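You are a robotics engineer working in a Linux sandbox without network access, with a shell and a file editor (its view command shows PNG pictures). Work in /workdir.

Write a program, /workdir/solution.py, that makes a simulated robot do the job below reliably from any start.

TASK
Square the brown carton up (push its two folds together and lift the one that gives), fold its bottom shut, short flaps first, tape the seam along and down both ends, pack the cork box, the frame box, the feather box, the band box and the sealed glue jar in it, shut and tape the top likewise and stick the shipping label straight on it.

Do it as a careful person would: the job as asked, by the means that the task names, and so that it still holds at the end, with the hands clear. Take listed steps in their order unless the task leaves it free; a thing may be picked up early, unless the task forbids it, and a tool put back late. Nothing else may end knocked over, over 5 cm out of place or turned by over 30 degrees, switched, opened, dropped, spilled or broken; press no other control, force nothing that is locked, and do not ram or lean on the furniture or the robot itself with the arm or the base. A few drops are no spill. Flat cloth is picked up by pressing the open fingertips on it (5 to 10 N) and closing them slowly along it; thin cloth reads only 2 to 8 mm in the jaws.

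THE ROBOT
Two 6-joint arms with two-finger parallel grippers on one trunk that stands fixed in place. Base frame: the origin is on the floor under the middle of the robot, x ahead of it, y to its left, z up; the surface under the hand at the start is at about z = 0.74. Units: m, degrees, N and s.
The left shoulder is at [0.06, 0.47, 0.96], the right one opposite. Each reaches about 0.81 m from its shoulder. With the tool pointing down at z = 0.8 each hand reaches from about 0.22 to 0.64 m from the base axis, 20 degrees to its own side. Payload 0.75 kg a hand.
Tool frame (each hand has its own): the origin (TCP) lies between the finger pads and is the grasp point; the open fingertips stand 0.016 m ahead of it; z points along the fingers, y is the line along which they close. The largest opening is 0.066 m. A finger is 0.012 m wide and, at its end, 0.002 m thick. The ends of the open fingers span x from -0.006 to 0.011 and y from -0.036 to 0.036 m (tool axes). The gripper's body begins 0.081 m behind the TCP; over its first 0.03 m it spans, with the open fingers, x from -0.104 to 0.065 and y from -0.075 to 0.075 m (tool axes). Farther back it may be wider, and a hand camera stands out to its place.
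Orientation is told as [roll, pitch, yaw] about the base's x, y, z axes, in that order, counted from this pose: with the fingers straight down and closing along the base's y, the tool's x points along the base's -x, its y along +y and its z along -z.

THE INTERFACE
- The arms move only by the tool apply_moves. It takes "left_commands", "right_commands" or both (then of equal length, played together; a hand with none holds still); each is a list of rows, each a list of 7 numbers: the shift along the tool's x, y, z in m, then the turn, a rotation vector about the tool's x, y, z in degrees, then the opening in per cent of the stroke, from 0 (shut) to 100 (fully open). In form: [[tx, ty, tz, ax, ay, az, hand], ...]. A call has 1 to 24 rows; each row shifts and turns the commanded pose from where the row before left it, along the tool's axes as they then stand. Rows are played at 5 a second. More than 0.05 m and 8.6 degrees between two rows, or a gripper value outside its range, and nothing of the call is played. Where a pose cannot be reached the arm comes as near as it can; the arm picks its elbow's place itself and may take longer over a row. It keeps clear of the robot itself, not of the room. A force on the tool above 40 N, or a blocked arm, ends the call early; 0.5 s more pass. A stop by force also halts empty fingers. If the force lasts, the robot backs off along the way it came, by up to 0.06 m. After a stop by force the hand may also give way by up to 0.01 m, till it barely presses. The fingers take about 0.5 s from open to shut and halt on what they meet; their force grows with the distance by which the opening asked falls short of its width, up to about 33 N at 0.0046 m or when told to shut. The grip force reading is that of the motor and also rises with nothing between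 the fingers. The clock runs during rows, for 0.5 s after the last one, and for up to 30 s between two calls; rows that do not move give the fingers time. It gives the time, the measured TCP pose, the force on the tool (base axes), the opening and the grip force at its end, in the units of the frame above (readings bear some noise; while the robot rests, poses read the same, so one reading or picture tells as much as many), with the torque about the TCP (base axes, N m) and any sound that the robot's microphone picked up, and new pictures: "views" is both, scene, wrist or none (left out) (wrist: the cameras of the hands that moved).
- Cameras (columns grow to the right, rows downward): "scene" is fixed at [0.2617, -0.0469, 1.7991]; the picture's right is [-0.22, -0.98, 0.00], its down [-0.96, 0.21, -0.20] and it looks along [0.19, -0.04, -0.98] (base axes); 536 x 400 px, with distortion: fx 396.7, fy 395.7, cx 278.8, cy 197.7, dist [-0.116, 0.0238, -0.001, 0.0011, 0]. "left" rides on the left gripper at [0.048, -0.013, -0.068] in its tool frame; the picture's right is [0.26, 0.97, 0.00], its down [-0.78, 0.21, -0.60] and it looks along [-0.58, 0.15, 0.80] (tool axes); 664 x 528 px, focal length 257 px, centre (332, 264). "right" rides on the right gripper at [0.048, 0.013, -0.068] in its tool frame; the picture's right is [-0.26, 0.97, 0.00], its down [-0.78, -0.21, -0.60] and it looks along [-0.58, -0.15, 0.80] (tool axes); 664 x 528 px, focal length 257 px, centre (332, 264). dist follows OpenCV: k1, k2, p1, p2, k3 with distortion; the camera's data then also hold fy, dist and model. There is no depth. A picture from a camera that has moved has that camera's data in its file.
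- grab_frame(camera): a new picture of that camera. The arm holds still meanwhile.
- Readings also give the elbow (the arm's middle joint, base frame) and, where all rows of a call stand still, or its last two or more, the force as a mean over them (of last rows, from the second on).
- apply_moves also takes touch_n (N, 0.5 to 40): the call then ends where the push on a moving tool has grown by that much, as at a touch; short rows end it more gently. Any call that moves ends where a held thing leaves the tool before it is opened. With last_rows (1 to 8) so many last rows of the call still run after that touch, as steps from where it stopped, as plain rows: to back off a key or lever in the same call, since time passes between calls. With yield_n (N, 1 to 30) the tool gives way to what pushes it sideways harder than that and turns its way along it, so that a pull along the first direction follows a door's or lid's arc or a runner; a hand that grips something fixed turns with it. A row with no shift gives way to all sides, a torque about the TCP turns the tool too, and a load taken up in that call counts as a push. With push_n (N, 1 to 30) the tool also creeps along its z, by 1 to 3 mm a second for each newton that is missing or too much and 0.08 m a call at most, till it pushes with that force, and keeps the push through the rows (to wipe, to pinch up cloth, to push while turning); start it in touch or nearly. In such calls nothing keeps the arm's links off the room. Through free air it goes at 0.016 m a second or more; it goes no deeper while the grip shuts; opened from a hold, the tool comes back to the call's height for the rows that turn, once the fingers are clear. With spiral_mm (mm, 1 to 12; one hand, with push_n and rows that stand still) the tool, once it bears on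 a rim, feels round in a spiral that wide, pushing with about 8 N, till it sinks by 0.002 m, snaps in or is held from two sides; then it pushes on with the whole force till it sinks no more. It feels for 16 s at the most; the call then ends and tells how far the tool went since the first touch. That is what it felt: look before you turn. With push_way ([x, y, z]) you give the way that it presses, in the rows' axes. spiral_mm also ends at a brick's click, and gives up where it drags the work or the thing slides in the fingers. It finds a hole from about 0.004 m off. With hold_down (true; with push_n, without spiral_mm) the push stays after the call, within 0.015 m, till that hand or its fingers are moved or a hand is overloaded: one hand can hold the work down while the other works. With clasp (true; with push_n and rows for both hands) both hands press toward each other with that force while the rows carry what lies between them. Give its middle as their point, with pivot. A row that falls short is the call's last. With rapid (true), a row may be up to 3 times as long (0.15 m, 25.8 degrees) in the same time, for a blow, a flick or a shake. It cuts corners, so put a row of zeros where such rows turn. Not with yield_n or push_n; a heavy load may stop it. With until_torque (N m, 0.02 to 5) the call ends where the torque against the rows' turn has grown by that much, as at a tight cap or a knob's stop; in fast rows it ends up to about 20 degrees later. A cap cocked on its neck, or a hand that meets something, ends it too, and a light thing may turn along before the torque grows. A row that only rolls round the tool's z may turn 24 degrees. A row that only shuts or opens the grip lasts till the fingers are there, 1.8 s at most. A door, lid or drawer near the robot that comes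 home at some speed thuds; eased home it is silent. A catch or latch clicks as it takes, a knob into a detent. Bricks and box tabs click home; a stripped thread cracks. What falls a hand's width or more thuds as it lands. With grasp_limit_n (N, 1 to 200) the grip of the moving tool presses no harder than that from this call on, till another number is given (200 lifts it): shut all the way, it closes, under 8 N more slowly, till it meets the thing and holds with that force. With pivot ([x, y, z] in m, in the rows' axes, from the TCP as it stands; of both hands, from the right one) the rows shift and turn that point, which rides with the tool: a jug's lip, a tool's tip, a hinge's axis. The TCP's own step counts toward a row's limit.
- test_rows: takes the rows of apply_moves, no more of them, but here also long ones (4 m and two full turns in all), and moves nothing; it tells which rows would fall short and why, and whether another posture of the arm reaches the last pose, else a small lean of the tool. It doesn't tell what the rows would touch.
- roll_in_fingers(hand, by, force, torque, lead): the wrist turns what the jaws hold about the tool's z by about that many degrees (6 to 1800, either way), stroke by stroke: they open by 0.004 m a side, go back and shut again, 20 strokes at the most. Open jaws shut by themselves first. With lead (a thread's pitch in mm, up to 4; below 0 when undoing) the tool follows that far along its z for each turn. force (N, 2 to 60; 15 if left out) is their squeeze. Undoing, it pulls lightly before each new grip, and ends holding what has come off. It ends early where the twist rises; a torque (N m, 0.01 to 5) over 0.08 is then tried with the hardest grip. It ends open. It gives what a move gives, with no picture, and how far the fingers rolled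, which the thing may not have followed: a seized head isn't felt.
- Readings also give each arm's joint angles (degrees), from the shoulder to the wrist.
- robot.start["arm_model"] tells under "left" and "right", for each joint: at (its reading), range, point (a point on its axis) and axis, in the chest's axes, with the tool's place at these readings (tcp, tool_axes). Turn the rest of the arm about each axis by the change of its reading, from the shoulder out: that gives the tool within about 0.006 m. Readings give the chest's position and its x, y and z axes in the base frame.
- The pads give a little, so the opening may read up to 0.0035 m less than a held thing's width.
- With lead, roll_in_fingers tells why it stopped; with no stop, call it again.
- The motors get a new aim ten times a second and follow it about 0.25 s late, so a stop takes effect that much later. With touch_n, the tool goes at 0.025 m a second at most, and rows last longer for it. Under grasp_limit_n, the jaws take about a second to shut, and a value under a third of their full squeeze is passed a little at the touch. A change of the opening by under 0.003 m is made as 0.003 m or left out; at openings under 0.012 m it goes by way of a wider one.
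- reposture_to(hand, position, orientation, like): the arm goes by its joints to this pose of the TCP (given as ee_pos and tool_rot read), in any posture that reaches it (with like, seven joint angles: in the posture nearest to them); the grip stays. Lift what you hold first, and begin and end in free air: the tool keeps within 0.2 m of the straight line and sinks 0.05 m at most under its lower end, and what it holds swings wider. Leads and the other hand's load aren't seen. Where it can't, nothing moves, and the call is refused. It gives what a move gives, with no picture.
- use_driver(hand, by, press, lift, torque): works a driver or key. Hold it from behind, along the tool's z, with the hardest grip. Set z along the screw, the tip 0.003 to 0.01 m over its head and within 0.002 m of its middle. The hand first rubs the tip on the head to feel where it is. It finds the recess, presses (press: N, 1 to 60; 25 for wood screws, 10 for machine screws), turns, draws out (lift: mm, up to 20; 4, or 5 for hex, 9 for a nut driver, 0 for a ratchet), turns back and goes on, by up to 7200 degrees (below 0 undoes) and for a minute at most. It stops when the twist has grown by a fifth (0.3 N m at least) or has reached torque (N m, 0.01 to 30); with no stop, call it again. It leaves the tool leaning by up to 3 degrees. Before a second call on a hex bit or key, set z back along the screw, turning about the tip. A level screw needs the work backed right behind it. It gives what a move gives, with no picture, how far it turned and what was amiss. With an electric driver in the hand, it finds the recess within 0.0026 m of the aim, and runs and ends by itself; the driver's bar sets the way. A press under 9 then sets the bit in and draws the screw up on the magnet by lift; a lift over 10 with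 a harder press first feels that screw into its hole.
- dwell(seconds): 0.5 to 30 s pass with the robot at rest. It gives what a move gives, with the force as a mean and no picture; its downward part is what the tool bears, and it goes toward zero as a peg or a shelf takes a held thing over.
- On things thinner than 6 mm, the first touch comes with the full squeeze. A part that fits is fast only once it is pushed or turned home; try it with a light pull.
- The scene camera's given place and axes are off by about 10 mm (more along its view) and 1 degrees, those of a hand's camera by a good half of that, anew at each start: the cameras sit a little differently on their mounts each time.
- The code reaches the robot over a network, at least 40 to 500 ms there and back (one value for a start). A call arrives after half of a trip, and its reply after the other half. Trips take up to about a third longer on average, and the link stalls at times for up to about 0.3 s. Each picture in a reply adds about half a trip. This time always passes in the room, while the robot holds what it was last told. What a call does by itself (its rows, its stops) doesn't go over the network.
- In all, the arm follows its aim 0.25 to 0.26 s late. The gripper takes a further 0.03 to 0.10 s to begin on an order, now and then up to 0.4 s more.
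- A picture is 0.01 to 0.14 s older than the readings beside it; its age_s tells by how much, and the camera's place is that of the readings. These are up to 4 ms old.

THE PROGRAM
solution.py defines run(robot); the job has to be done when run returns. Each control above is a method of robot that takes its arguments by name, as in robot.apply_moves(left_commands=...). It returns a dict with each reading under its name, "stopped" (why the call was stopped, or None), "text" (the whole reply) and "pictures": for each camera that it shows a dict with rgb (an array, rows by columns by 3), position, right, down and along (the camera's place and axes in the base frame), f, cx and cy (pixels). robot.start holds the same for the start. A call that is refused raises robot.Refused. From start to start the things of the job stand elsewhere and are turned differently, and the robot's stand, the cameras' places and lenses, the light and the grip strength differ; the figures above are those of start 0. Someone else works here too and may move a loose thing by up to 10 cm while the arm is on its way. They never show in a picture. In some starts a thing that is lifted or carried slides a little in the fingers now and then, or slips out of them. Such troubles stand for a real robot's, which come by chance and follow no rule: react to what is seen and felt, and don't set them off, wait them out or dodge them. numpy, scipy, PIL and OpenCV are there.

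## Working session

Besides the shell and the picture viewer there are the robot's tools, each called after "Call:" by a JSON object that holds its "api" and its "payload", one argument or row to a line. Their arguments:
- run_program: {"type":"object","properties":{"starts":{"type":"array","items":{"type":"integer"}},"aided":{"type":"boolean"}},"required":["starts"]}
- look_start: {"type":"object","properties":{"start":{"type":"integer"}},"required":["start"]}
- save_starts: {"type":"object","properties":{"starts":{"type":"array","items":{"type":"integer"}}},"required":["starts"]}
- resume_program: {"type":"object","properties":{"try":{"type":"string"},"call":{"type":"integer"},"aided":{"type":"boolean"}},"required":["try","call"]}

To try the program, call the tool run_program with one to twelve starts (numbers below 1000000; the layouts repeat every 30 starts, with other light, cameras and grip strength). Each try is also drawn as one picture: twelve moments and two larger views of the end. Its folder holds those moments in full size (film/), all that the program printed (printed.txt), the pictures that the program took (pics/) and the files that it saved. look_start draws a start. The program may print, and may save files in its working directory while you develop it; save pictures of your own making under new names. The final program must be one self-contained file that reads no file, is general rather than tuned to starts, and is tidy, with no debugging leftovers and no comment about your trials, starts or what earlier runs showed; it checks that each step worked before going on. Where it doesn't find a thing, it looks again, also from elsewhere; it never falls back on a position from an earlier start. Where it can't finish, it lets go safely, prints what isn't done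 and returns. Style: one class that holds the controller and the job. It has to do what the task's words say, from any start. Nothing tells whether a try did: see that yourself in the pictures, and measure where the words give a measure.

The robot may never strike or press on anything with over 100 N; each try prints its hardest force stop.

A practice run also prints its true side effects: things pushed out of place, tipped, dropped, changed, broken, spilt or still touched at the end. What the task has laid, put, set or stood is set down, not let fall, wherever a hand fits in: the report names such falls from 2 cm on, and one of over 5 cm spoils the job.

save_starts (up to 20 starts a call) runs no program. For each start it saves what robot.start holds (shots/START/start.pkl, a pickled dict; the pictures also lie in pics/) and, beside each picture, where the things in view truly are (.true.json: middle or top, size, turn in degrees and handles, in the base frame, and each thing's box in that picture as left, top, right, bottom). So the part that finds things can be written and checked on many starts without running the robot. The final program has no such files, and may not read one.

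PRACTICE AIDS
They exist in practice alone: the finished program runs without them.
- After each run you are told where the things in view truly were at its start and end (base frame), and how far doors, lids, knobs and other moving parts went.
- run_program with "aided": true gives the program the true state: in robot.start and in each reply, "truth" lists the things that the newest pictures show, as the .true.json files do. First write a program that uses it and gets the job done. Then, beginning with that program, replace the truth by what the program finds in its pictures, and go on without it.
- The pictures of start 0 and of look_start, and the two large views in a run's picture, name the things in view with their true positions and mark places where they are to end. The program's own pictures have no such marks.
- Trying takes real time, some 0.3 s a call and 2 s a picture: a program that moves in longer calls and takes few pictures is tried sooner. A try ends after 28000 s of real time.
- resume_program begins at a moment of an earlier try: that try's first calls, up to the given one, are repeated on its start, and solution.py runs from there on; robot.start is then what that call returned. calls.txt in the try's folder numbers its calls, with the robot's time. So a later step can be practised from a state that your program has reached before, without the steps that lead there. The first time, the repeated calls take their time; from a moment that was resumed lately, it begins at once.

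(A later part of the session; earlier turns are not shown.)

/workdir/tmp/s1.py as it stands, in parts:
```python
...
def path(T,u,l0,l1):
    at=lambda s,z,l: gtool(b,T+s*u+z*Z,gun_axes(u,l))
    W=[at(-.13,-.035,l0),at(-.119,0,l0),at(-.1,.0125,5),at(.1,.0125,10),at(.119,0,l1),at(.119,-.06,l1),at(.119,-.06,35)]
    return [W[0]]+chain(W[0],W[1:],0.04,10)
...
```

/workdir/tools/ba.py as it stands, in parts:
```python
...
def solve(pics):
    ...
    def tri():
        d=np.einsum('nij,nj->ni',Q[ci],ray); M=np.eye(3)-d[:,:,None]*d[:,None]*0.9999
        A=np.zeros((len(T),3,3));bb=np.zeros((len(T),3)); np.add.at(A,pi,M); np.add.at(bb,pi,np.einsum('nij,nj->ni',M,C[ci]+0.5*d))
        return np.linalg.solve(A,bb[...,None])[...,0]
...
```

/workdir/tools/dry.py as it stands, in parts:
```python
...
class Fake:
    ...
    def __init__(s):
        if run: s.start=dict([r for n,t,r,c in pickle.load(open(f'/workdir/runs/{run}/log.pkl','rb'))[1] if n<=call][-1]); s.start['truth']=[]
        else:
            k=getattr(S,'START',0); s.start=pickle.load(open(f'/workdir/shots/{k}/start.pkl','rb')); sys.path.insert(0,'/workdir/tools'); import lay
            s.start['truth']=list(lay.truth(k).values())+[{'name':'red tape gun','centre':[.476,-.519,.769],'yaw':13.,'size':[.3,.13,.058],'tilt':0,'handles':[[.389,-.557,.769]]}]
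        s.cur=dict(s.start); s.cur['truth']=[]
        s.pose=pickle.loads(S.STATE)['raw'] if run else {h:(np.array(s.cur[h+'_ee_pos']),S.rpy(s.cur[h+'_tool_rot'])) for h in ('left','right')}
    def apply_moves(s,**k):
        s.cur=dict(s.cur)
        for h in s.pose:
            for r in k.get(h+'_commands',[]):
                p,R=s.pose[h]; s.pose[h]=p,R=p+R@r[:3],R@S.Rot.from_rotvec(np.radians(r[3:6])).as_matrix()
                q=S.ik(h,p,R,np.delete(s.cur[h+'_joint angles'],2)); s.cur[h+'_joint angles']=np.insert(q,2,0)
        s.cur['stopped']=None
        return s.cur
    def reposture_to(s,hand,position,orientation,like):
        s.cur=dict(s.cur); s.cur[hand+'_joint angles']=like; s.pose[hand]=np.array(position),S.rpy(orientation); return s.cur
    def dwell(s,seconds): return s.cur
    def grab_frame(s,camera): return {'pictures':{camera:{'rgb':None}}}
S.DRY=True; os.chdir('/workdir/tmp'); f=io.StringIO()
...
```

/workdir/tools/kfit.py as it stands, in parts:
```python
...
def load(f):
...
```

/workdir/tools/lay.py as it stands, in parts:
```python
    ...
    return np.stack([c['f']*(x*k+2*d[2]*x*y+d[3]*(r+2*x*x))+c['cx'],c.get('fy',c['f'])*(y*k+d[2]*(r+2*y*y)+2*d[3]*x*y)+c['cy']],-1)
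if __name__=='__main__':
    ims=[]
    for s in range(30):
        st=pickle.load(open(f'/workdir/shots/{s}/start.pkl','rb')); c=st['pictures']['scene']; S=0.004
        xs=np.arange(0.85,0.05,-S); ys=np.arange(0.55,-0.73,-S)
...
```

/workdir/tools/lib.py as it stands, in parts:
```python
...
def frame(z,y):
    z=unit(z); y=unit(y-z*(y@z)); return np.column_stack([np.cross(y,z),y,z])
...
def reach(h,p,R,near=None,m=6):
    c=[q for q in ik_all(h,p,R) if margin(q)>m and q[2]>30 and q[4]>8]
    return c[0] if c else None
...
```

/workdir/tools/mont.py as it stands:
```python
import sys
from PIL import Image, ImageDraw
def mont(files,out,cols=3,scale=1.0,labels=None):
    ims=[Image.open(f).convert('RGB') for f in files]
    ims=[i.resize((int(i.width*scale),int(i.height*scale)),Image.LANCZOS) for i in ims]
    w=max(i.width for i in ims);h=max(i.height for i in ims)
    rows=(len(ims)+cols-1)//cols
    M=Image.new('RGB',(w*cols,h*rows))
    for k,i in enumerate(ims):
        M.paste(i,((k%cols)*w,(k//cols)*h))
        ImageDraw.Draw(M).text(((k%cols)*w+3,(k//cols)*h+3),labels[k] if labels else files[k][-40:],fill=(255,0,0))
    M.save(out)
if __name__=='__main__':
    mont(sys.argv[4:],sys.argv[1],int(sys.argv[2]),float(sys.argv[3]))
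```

View /workdir/tmp/a.png

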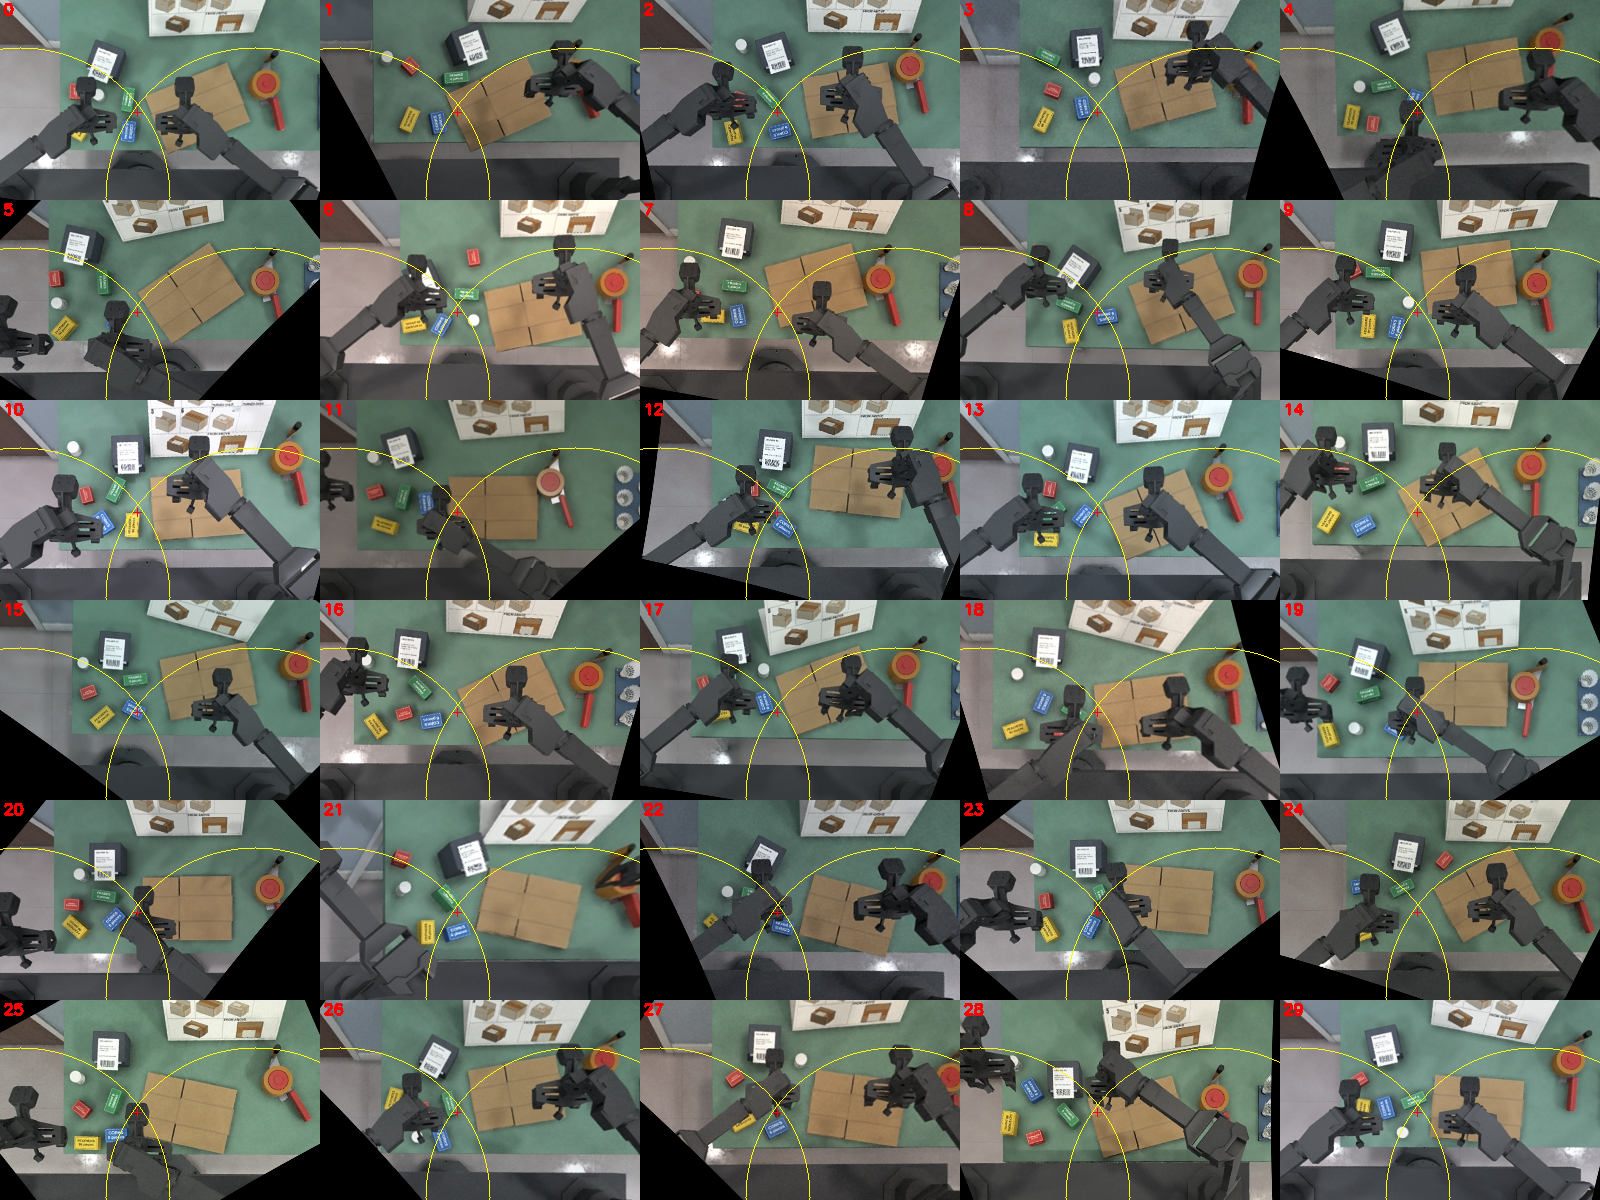

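```bash
mkdir -p /workdir/src; cd /workdir; cat > src/00_head.py <<'EOF'
"""Squares a flat carton up, tapes its bottom, packs it, tapes its top and labels it.

Lengths are in metres, angles in degrees, forces in newtons; poses are 4 x 4 matrices in the base frame.
"""
import itertools
import re

import cv2
import numpy as np
from scipy import sparse
from scipy.sparse.csgraph import connected_components
from scipy.spatial.transform import Rotation

LEFT, RIGHT = HANDS = ('left', 'right')
SIDE = {LEFT: 1, RIGHT: -1}
X, Y, Z = np.eye(3)

# The arms.
UPPER_ARM, FOREARM, HAND, ELBOW_OFFSET = 0.30585, 0.3, 0.1997, 11.228
LIMITS = np.array([[-175, -104, 2, -175, -105, -175], [175, 70, 178, 175, 126, 175]])
STIFFNESS = np.array([3.3, 4.6, 6.0, 1.1, 3.0, 0.35])  # N m per degree
STROKE = 0.066
FINGERTIP = np.array([0.004, 0.0, 0.016])

EOF
cat > src/10_geom.py <<'EOF'

def vec(*values):
    return np.array(values, float)


def norm(v, **options):
    return np.linalg.norm(v, axis=-1, **options)


def unit(v):
    return v / np.maximum(norm(v, keepdims=True), 1e-12)


def sin(angle):
    return np.sin(np.radians(angle))


def cos(angle):
    return np.cos(np.radians(angle))


def atan(y, x):
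    return np.degrees(np.arctan2(y, x))


def wrap(angle, period=360):
    return (angle + period / 2) % period - period / 2


def heading(angle):
    return vec(cos(angle), sin(angle), 0)


def dip(way, angle):
    """The level direction `way`, tipped down by an angle."""
    return way * cos(angle) - Z * sin(angle)


def turn(axis, angle):
    """Pose (or stack of poses) turned about a unit axis."""
    cross = np.zeros((4, 4))
    cross[:3, :3] = [[0, -axis[2], axis[1]], [axis[2], 0, -axis[0]], [-axis[1], axis[0], 0]]
    angle = np.asarray(angle, float)[..., None, None]
    return np.eye(4) + sin(angle) * cross + (1 - cos(angle)) * (cross @ cross)


def shift(offset):
    pose = np.eye(4)
    pose[:3, 3] = offset
    return pose


def motion(step):
    """Pose from a shift and a rotation vector."""
    pose = shift(step[:3])
    pose[:3, :3] = Rotation.from_rotvec(step[3:6], degrees=True).as_matrix()
    return pose


def between(start, end):
    """Shift and rotation vector that lead from one pose to another, in the first one's axes."""
    change = np.linalg.solve(start, end)
    return np.r_[change[:3, 3], Rotation.from_matrix(change[:3, :3]).as_rotvec(degrees=True)]


def apply(pose, points):
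    return np.asarray(points) @ pose[:3, :3].T + pose[:3, 3]


def axes(z, y, origin=(0, 0, 0)):
    """Pose with the given z axis and its y axis as near to the given one as it can be."""
    z = unit(z)
    y = unit(y - z * (y @ z))
    pose = shift(origin)
    pose[:3, :3] = np.column_stack([np.cross(y, z), y, z])
    return pose


def tip_at(point, attitude, finger=0.0):
    """Tool pose that puts the fingertips' middle, or the place `finger` beside it, at a point."""
    return shift(point - attitude[:3, :3] @ (FINGERTIP + finger * Y) - attitude[:3, 3]) @ attitude


def line(start, end, pace=0.03, swing=7.0, count=None):
    """Evenly spaced poses after `start`, up to `end`."""
    step = between(start, end)
    count = count or max(1, int(np.ceil(max(norm(step[:3]) / pace, norm(step[3:]) / swing))))
    return [start @ motion(step * k / count) for k in range(1, count + 1)]


def eased(start, path):
    """The path with its last step drawn out, so that the hand comes to rest gently."""
    before = path[-2] if len(path) > 1 else start
    step = between(before, path[-1])
    if norm(step[:3]) < 0.008 and norm(step[3:]) < 2:
        return list(path)
    return [*path[:-1], before @ motion(0.6 * step), before @ motion(0.9 * step), path[-1]]


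def shoulder(hand):
    return vec(0.06, 0.47 * SIDE[hand], 0.96)


def forward(hand, q):
    """Tool pose, elbow and wrist at joint angles (or a stack of them)."""
    q1, q2, q3, q4, q5, q6 = np.moveaxis(q, -1, 0)
    sense = -SIDE[hand]
    waist = turn(Z, sense * q1)
    elbow = shoulder(hand) + (waist @ turn(Y, q2 + ELBOW_OFFSET))[..., :3, 2] * UPPER_ARM
    forearm = waist @ turn(Y, q2 + q3 - 90)
    wrist = elbow + forearm[..., :3, 0] * FOREARM
    tool = forearm @ turn(X, sense * q4) @ turn(Y, q5) @ turn(X, sense * q6) @ turn(Y, 90)
    tool[..., :3, 3] = wrist + tool[..., :3, 2] * HAND
    return tool, elbow, wrist


def inverse(hand, tool, bend):
    """Joint angles for tool poses, with the wrist bent down (1) or up (-1); NaN where out of reach."""
    sense = -SIDE[hand]
    arm = tool[..., :3, 3] - tool[..., :3, 2] * HAND - shoulder(hand)
    span = norm(arm)
    span = np.where((span < UPPER_ARM + FOREARM) & (span > 0.05), span, np.nan)
    waist = atan(arm[..., 1], arm[..., 0])
    rise = np.degrees(np.arccos((UPPER_ARM ** 2 + span ** 2 - FOREARM ** 2) / (2 * UPPER_ARM * span)))
    inner = np.degrees(np.arccos((UPPER_ARM ** 2 + FOREARM ** 2 - span ** 2) / (2 * UPPER_ARM * FOREARM)))
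    q2 = atan(norm(arm[..., :2]), arm[..., 2]) - rise - ELBOW_OFFSET
    q3 = 180 - inner + ELBOW_OFFSET
    m = turn(Y, 90 - q2 - q3) @ turn(Z, -waist) @ tool @ turn(Y, -90)
    q4 = atan(bend * m[..., 1, 0], -bend * m[..., 2, 0])
    q5 = bend * np.degrees(np.arccos(np.clip(m[..., 0, 0], -1, 1)))
    q6 = atan(bend * m[..., 0, 1], bend * m[..., 0, 2])
    return np.stack([sense * waist, q2, q3, sense * q4, q5, sense * q6], -1)


def leeway(q):
    """How far postures are from the joints' ends and from a straight elbow or wrist, roughly in degrees."""
    ends = np.minimum(q - LIMITS[0], LIMITS[1] - q).min(-1)
    return np.nan_to_num(np.minimum(ends, np.minimum(0.7 * (q[..., 2] - 22), 1.5 * np.abs(q[..., 4]) - 8)), nan=-99)


def jacobian(hand, q):
    """Shift (m) and turn (rad) of the tool for each radian of each joint."""
    tool, nudged = forward(hand, q)[0], forward(hand, q + 0.01 * np.eye(6))[0]
    spin = nudged[:, :3, :3] @ tool[:3, :3].T
    return np.c_[nudged[:, :3, 3] - tool[:3, 3], spin[:, 2, 1], spin[:, 0, 2], spin[:, 1, 0]].T / np.radians(0.01)

EOF
cat > tmp/cal.py <<'EOF'
import pickle,sys,time,os
exec(open('src/00_head.py').read()+open('src/10_geom.py').read())
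np.set_printoptions(precision=2,suppress=True,linewidth=200)
def read_pose(r,h):
    T=shift(r[h+'_ee_pos']); T[:3,:3]=Rotation.from_euler('xyz',r[h+'_tool_rot'],degrees=True).as_matrix()@np.diag([-1,1,-1]); return T
def mkview(name,r):
    p=r['pictures'][name]; v=dict(name=name,rgb=np.asarray(p['rgb'],np.uint8),K=np.array([[p['f'],0,p['cx']-.5],[0,p.get('fy',p['f']),p['cy']-.5],[0,0,1]]),dist=np.array(p.get('dist',np.zeros(5)),float))
    v['told']=axes(vec(*p['along']),vec(*p['down']),p['position'])
    if name!='scene':
        T=read_pose(r,name); q=np.delete(r[name+'_joint angles'],2); v['q']=inverse(name,T,np.sign(q[4])); v['mount']=np.linalg.solve(T,v['told'])
    return v
def tracks(views):
    spots,looks=[],[]
    for v in views:
        k,d=cv2.SIFT_create(1500,contrastThreshold=0.02,enable_precise_upscale=True).detectAndCompute(cv2.cvtColor(v['rgb'],cv2.COLOR_RGB2GRAY),None)
        spots.append(cv2.undistortPoints(np.array([[a.pt] for a in k]),v['K'],v['dist'])[:,0]); looks.append(np.sqrt(d/d.sum(1,keepdims=True)))
    first=np.cumsum([0]+[len(s) for s in spots]); links=[]
    for i,j in itertools.combinations(range(len(views)),2):
        S=looks[i]@looks[j].T; o=S.argmax(1); top=1-np.partition(S,-2,1)[:,-2:]
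        a=np.flatnonzero((top[:,1]<0.56*top[:,0])&(S.argmax(0)[o]==np.arange(len(o)))&(norm(spots[i]-spots[j][o])>.01))
        if len(a)<15: continue
        E,m=cv2.findEssentialMat(spots[i][a],spots[j][o[a]],np.eye(3),cv2.RANSAC,0.999,.004)
        if m is not None and m.sum()>=15: a=a[m[:,0]>0]; links.append([first[i]+a,first[j]+o[a]])
    a,b=np.hstack(links); track=connected_components(sparse.coo_matrix((np.ones(len(a)),(a,b)),(first[-1],)*2))[1]
    view=np.repeat(np.arange(len(views)),np.diff(first)); seen=sparse.coo_matrix((np.ones(len(view)),(track,view))).toarray()
    keep=((seen.sum(1)>=3)&(seen.max(1)==1))[track]
    return view[keep],np.unique(track[keep],return_inverse=True)[1],unit(np.c_[np.vstack(spots),np.ones(len(view))])[keep]
def solve(views,view,track,ray,base=(.003,.4)):
    arm=np.r_[1,1,1,2,2,3,[.005]*3,[.6]*3,[base[0]]*3,[base[1]]*2,0]; spread=np.r_[arm,arm,.01,.01,.02,1,1,1]
    def cams(x):
        x=x*spread; out=np.zeros((len(views),4,4))
        for h,e in zip(HANDS,x[:36].reshape(2,18)):
            I=[i for i,v in enumerate(views) if v['name']==h]
            out[I]=shift(shoulder(h))@motion(e[12:])@shift(-shoulder(h))@forward(h,np.array([views[i]['q'] for i in I])+e[:6])[0]@np.array([views[i]['mount'] for i in I])@motion(e[6:12])
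        out[0]=views[0]['told']@motion(x[36:]); return out
    gather=sparse.csr_matrix((np.ones(len(track)),(track,np.arange(len(track)))))
    def miss(x,w):
        C=cams(x)[view]; d=np.einsum('nij,nj->ni',C[:,:3,:3],ray); M=(np.eye(3)-.99999*d[:,:,None]*d[:,None])*w[:,None,None]
        P=np.linalg.solve((gather@M.reshape(-1,9)).reshape(-1,3,3),(gather@np.einsum('nij,nj->ni',M,C[:,:3,3]+d))[...,None])[...,0]
        to=P[track]-C[:,:3,3]; return (unit(to)-d)*257,P,norm(to)
    x=np.zeros(len(spread)); w=np.ones(len(view)); depth=np.ones(len(view))
    for c in (30,20,10,6,4,3,2,1.5,1,1,1,1):
        for _ in range(4):
            r,P,depth=miss(x,w/np.maximum(depth,.1)**2); w=1/(1+(norm(r)/c)**2)**2
        ww=w/np.maximum(depth,.1)**2; s=np.sqrt(w)[:,None]/(1.5*c); r=miss(x,ww)[0]
        J=np.array([((miss(x+.01*e,ww)[0]-r)*s).ravel()*100 for e in np.eye(len(x))])
        x-=np.linalg.solve(J@J.T+np.eye(len(x)),J@(r*s).ravel()+x)
    return x*spread,norm(r),P,cams(x)
if __name__=='__main__':
  for st in (0,7,10):
    data=pickle.load(open(f'runs/006_start{st}/data.pkl','rb')); A=[mkview(d[0],d[1]) for d in data]
    for name,views in (('all',A),('odd',A[:1]+A[1::2]),('even',A[::2])):
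        t=time.time(); T=tracks(views); t1=time.time()
        for base in ((.003,.4),(.003,0),(0,0))[:3 if name=='all' else 1]:
            x,e,P,C=solve(views,*T,base); out=[]
            for h,er in zip(HANDS,x[:36].reshape(2,18)):
                q=inverse(h,axes(dip(heading(-50*SIDE[h]),55),Y,(.38,-.08,.8)),1); p=(shift(shoulder(h))@motion(er[12:])@shift(-shoulder(h))@forward(h,q+er[:6])[0])[:3,3]; out.append((p-[.38,-.08,.8])*1e3)
            s=(apply(C[0]@np.linalg.inv(A[0]['told']),[.38,-.08,.8])-[.38,-.08,.8])*1e3
            print(st,name,base,len(e),(e[T[0]==0]<1).sum(),'med %.3f'%np.median(e),'R',out[1],'L-R',out[0]-out[1],'S-R',s-out[1],'t %.0f %.0f'%(t1-t,time.time()-t1))
            if name=='all' and base[1]: print(x[:36].reshape(2,18)*np.r_[[1]*6,[1e3]*3,1,1,1,[1e3]*3,1,1,1])
EOF
python3 tmp/cal.py
```

```text
0 all (0.003, 0.4) 7074 129 med 0.233 R [ 6.52 -2.16  1.36] L-R [-6.65 -2.54  2.83] S-R [-2.12 -3.88  5.6 ] t 76 2
[[-0.01  0.14  0.12  0.83 -1.91 -1.34 10.07 -1.66  3.62 -0.13 -0.09 -0.15 -0.49  0.58  0.54 -0.12 -0.27  0.  ]
 [-0.73 -0.11 -0.84  1.26  0.98 -2.56  1.84 -2.77  0.25  0.64  0.37  0.11  0.36 -0.63 -0.7   0.02  0.28  0.  ]]
0 all (0.003, 0) 7074 130 med 0.270 R [ 6.21 -1.87  0.76] L-R [-6.5  -2.51  4.74] S-R [-1.94 -3.67  6.19] t 76 3
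0 all (0, 0) 7074 130 med 0.282 R [ 6.53 -1.91  1.67] L-R [-5.69 -2.99  3.61] S-R [-1.57 -3.93  5.92] t 76 5
0 odd (0.003, 0.4) 2573 114 med 0.212 R [ 6.76 -1.87  1.33] L-R [-6.53 -2.91  2.9 ] S-R [-2.48 -4.06  6.47] t 15 1
0 even (0.003, 0.4) 3289 126 med 0.200 R [ 6.41 -2.26  1.38] L-R [-6.43 -2.37  2.42] S-R [-1.94 -3.78  4.91] t 17 1
7 all (0.003, 0.4) 6850 100 med 0.261 R [-3.28 -0.72  0.59] L-R [ 3.31  3.88 -1.22] S-R [ 4.65  5.02 -4.69] t 70 2
[[ 0.05 -0.11  0.09 -0.07  1.1   0.62 -2.07  0.89  0.43  0.14 -0.   -0.01  0.35 -0.22 -0.01  0.1  -0.3   0.  ]
 [ 0.23 -0.59 -0.06 -0.83  1.35  2.53  0.03 -5.98 -0.31  0.16  0.05  0.17 -0.37  0.2   0.09 -0.11  0.29  0.  ]]
7 all (0.003, 0) 6850 92 med 0.281 R [-3.2  -0.16 -0.03] L-R [3.21 3.27 1.96] S-R [ 4.72  4.67 -3.67] t 70 4
7 all (0, 0) 6850 94 med 0.292 R [-3.53 -0.07  0.77] L-R [4.   3.73 0.33] S-R [ 5.37  5.11 -4.75] t 70 6
7 odd (0.003, 0.4) 2505 73 med 0.243 R [-3.29 -0.38  0.33] L-R [3.42 3.72 0.02] S-R [ 5.18  5.07 -4.75] t 13 1
7 even (0.003, 0.4) 3568 100 med 0.215 R [-3.25 -0.74  0.71] L-R [ 3.51  3.94 -2.02] S-R [ 4.64  5.3  -4.63] t 16 1
10 all (0.003, 0.4) 9889 115 med 0.286 R [-0.4   2.22 -1.82] L-R [ -4.28 -10.7    3.27] S-R [ 0.42 -7.6  -9.25] t 94 3
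[[ 0.73 -0.18  0.02 -2.07 -1.44 -1.88  1.69 -3.23 -1.25  0.1   0.29  0.29 -0.59 -1.43 -0.32  0.2   0.28  0.  ]
 [ 0.26  0.44  0.08 -1.38 -0.45  1.63  1.33 -0.78  6.8  -0.04 -0.16 -0.05  0.51  1.65  0.55 -0.13 -0.34  0.  ]]
10 all (0.003, 0) 9889 115 med 0.308 R [-0.46  1.86 -0.73] L-R [ -4.31 -10.47   0.96] S-R [ 0.16 -7.47 -9.95] t 94 7
10 all (0, 0) 9889 116 med 0.330 R [-1.08  0.77 -2.03] L-R [-5.44 -9.38  2.04] S-R [-0.28 -7.07 -9.33] t 94 10
10 odd (0.003, 0.4) 3634 108 med 0.242 R [-0.67  2.16 -1.99] L-R [ -4.21 -10.37   2.81] S-R [  1.05  -7.46 -10.76] t 24 1
10 even (0.003, 0.4) 4773 111 med 0.239 R [-0.15  2.08 -1.79] L-R [ -4.55 -10.56   3.73] S-R [-0.03 -7.65 -8.56] t 24 2
```

```bash
cd /workdir; cat > tmp/cal2.py <<'EOF'
import sys; sys.path.insert(0,'tmp')
from cal import *
def solve(views,view,track,ray,base,ex):
    arm=np.r_[1,1,1,2,2,3,[.005]*3,[.6]*3,[base[0]]*3,[base[1]]*2,0,[ex[0]]*12,[ex[1]]*12,ex[2],[ex[3]]*6]; spread=np.r_[arm,arm,.01,.01,.02,1,1,1]; N=len(arm)
    def cams(x):
        x=x*spread; out=np.zeros((len(views),4,4)); f=np.ones((len(views),3))
        for h,e in zip(HANDS,x[:2*N].reshape(2,N)):
            I=[i for i,v in enumerate(views) if v['name']==h]; q=np.array([views[i]['q'] for i in I]); dr=np.array([views[i]['dir'] for i in I])
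            q=q+e[:6]+e[18:24]*sin(q)+e[24:30]*cos(q)+e[30:36]*sin(2*q)+e[36:42]*cos(2*q)+e[43:]*dr; f[I,2]+=e[42]/100
            out[I]=shift(shoulder(h))@motion(e[12:])@shift(-shoulder(h))@forward(h,q)[0]@np.array([views[i]['mount'] for i in I])@motion(e[6:12])
        out[0]=views[0]['told']@motion(x[2*N:]); return out,f
    gather=sparse.csr_matrix((np.ones(len(track)),(track,np.arange(len(track)))))
    def miss(x,w):
        C,f=cams(x); C=C[view]; d=np.einsum('nij,nj->ni',C[:,:3,:3],unit(ray*f[view])); M=(np.eye(3)-.99999*d[:,:,None]*d[:,None])*w[:,None,None]
        P=np.linalg.solve((gather@M.reshape(-1,9)).reshape(-1,3,3),(gather@np.einsum('nij,nj->ni',M,C[:,:3,3]+d))[...,None])[...,0]
        to=P[track]-C[:,:3,3]; return (unit(to)-d)*257,P,norm(to)
    x=np.zeros(len(spread)); w=np.ones(len(view)); depth=np.ones(len(view))
    for c in (30,20,10,6,4,3,2,1.5,1,1,1,1):
        for _ in range(4):
            r,P,depth=miss(x,w/np.maximum(depth,.1)**2); w=1/(1+(norm(r)/c)**2)**2
        ww=w/np.maximum(depth,.1)**2; s=np.sqrt(w)[:,None]/(1.5*c); r=miss(x,ww)[0]
        J=np.array([((miss(x+.01*e,ww)[0]-r)*s).ravel()*100 if e@spread else 0*r.ravel() for e in np.eye(len(x))])
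        x-=np.linalg.solve(J@J.T+np.eye(len(x)),J@(r*s).ravel()+x)
    return x*spread,norm(r),P,cams(x)
for st in (0,7,10):
    data=pickle.load(open(f'runs/006_start{st}/data.pkl','rb')); A=[mkview(d[0],d[1]) for d in data]
    for a,b in zip(A,A[1:]): b['dir']=np.sign(b['q']-a.get('q',0))
    if not os.path.exists(f'tmp/tr{st}.pkl'): pickle.dump(tracks(A),open(f'tmp/tr{st}.pkl','wb'))
    T=pickle.load(open(f'tmp/tr{st}.pkl','rb'))
    for base,ex in (((.003,.4),(0,0,1,0)),((.003,.4),(0,0,0,.3)),((0,0),(.5,0,0,0)),((.003,.4),(.5,0,0,0)),((0,0),(.5,.3,0,0))):
        x,e,P,C=solve(A,*T,base,ex); print(st,base,ex,'%.3f'%np.median(e),x[[42,91]])
        if ex==(.5,0,0,0) and base[0]: print((x[:98].reshape(2,49)[:,:30]*np.r_[[1]*6,[1e3]*3,1,1,1,[1e3]*3,[1]*15]))
EOF
python3 tmp/cal2.py
```

```text
0 (0.003, 0.4) (0, 0, 1, 0) 0.233 [-0.05  0.01]
0 (0.003, 0.4) (0, 0, 0, 0.3) 0.230 [0. 0.]
0 (0, 0) (0.5, 0, 0, 0) 0.253 [0. 0.]
0 (0.003, 0.4) (0.5, 0, 0, 0) 0.226 [0. 0.]
[[-0.04 -0.02  0.17  0.82 -1.87 -1.34 10.09 -1.73  3.63 -0.14 -0.09 -0.15 -0.47  0.41  0.41 -0.11 -0.27  0.    0.03  0.05 -0.02 -0.02 -0.02 -0.01 -0.01  0.13 -0.01  0.02 -0.02  0.02]
 [-0.76 -0.07 -0.88  1.26  1.03 -2.58  1.76 -2.7   0.18  0.66  0.37  0.11  0.35 -0.46 -0.57  0.04  0.28  0.   -0.01 -0.03  0.06 -0.01 -0.09 -0.01  0.04  0.01  0.03 -0.   -0.02  0.03]]
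0 (0, 0) (0.5, 0.3, 0, 0) 0.247 [0. 0.]
7 (0.003, 0.4) (0, 0, 1, 0) 0.260 [-0.07 -0.01]
7 (0.003, 0.4) (0, 0, 0, 0.3) 0.260 [0. 0.]
7 (0, 0) (0.5, 0, 0, 0) 0.270 [0. 0.]
7 (0.003, 0.4) (0.5, 0, 0, 0) 0.254 [0. 0.]
[[ 0.03 -0.19  0.03 -0.07  1.1   0.63 -1.99  0.8   0.42  0.14 -0.02 -0.01  0.33  0.09  0.07  0.12 -0.29  0.    0.04  0.03 -0.05  0.    0.03 -0.    0.03  0.13 -0.05  0.01  0.01  0.01]
 [ 0.18 -0.59 -0.17 -0.84  1.4   2.51 -0.01 -5.92 -0.74  0.15  0.05  0.17 -0.35 -0.11 -0.01 -0.15  0.29  0.    0.04  0.09  0.05  0.01  0.02  0.01  0.01  0.   -0.1   0.02 -0.06  0.04]]
7 (0, 0) (0.5, 0.3, 0, 0) 0.265 [0. 0.]
10 (0.003, 0.4) (0, 0, 1, 0) 0.285 [0.08 0.03]
10 (0.003, 0.4) (0, 0, 0, 0.3) 0.284 [0. 0.]
10 (0, 0) (0.5, 0, 0, 0) 0.305 [0. 0.]
10 (0.003, 0.4) (0.5, 0, 0, 0) 0.279 [0. 0.]
[[ 0.69 -0.11  0.04 -2.08 -1.46 -1.87  1.71 -3.36 -0.99  0.11  0.29  0.28 -0.59 -1.4  -0.17  0.17  0.28  0.    0.02  0.08  0.   -0.03  0.   -0.02  0.02 -0.08 -0.04  0.02  0.02 -0.01]
 [ 0.2   0.3   0.08 -1.36 -0.4   1.61  1.32 -0.75  6.87 -0.04 -0.17 -0.06  0.51  1.62  0.39 -0.14 -0.33  0.    0.05  0.05 -0.01 -0.   -0.04 -0.02  0.03  0.12 -0.03 -0.01 -0.02  0.  ]]
10 (0, 0) (0.5, 0.3, 0, 0) 0.300 [0. 0.]
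```

```bash
cd /workdir; python3 - <<'EOF'
import sys; sys.path.insert(0,'tools')
from lay import *
H=np.zeros((128,180)); 
for s in range(30):
    st=pickle.load(open(f'shots/{s}/start.pkl','rb'))
    for c,p in st['pictures'].items():
        hsv=cv2.cvtColor(cv2.GaussianBlur(np.array(p['rgb'],'u1'),(0,0),.8).astype('f4')/255,cv2.COLOR_RGB2HSV).reshape(-1,3); hsv=hsv[hsv[:,2]>.15]
        H+=np.histogram2d(hsv[:,1],(hsv[:,0]+60)%360,bins=(128,180),range=((0,1),(0,360)))[0]
im=cv2.applyColorMap(np.uint8(np.log1p(H/10)/np.log1p(H.max()/10)*255),cv2.COLORMAP_TURBO); im=cv2.resize(im,(1080,512),interpolation=0)
for h in range(-60,300,20): cv2.putText(im,str(h),((h+60)*3,508),0,.4,(255,255,255)); cv2.line(im,((h+60)*3,490),((h+60)*3,512),(255,255,255))
for s in range(1,10): cv2.putText(im,'_.%d'%s,(0,int(s*51.2)),0,.4,(255,255,255))
d=pickle.load(open('runs/006_start7/data.pkl','rb'))
A=np.hstack([cv2.resize(d[i][1]['pictures'][d[i][0]]['rgb'],(540,429)) for i in (3,40)])[...,::-1]
cv2.imwrite('tmp/a.png',np.vstack([im,A]))
EOF
RUN=runs/060_start0; ls $RUN/pics | grep png | tr '\n' ' '; ls runs/057_start0/pics | grep png | tr '\n' ' '
```

```text
290_scene.png 295_scene.png 308_left.png 308_right.png 308_scene.png 317_left.png 317_right.png 317_scene.png 340_left.png 340_right.png 340_scene.png 355_left.png 355_right.png 355_scene.png 358_left.png 358_right.png 358_scene.png 238_left.png 238_right.png 238_scene.png 251_scene.png 262_left.png 262_right.png 262_scene.png 271_left.png 271_right.png 271_scene.png 275_left.png 275_right.png 275_scene.png 277_left.png 277_right.png 277_scene.png 285_scene.png 
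```

View /workdir/tmp/a.png

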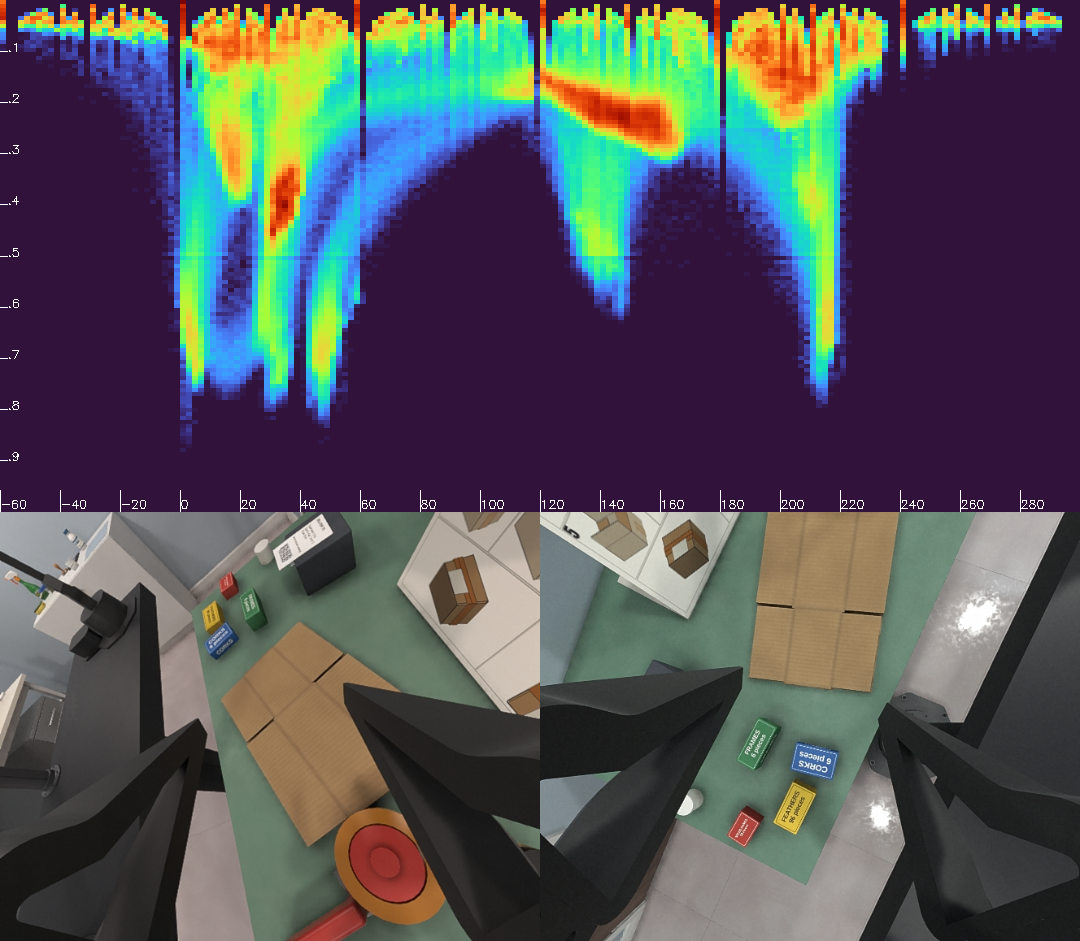

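```bash
cd /workdir; ls runs/007_start0 runs/007_start0/pics | tr '\n' ' ' | cut -c1-900; python3 tools/mont.py tmp/a.png 3 0.8 runs/060_start0/pics/308_{left,right,scene}.png $(ls runs/007_start0/pics/*right.png | tail -6)
```

```text
runs/007_start0: calls.txt data.pkl film film.png pics printed.txt solution.py  runs/007_start0/pics: 000_left.json 000_left.png 000_right.json 000_right.png 000_scene.json 000_scene.png 004_left.json 004_left.png 004_right.json 004_right.png 005_left.json 005_left.png 005_right.json 005_right.png 006_left.json 006_left.png 006_right.json 006_right.png 008_left.json 008_left.png 008_right.json 008_right.png 014_left.json 014_left.png 017_left.json 017_left.png 019_left.json 019_left.png 022_left.json 022_left.png 024_left.json 024_left.png 027_left.json 027_left.png 031_left.json 031_left.png 033_left.json 033_left.png 036_left.json 036_left.png 044_right.json 044_right.png 049_right.json 049_right.png 
```

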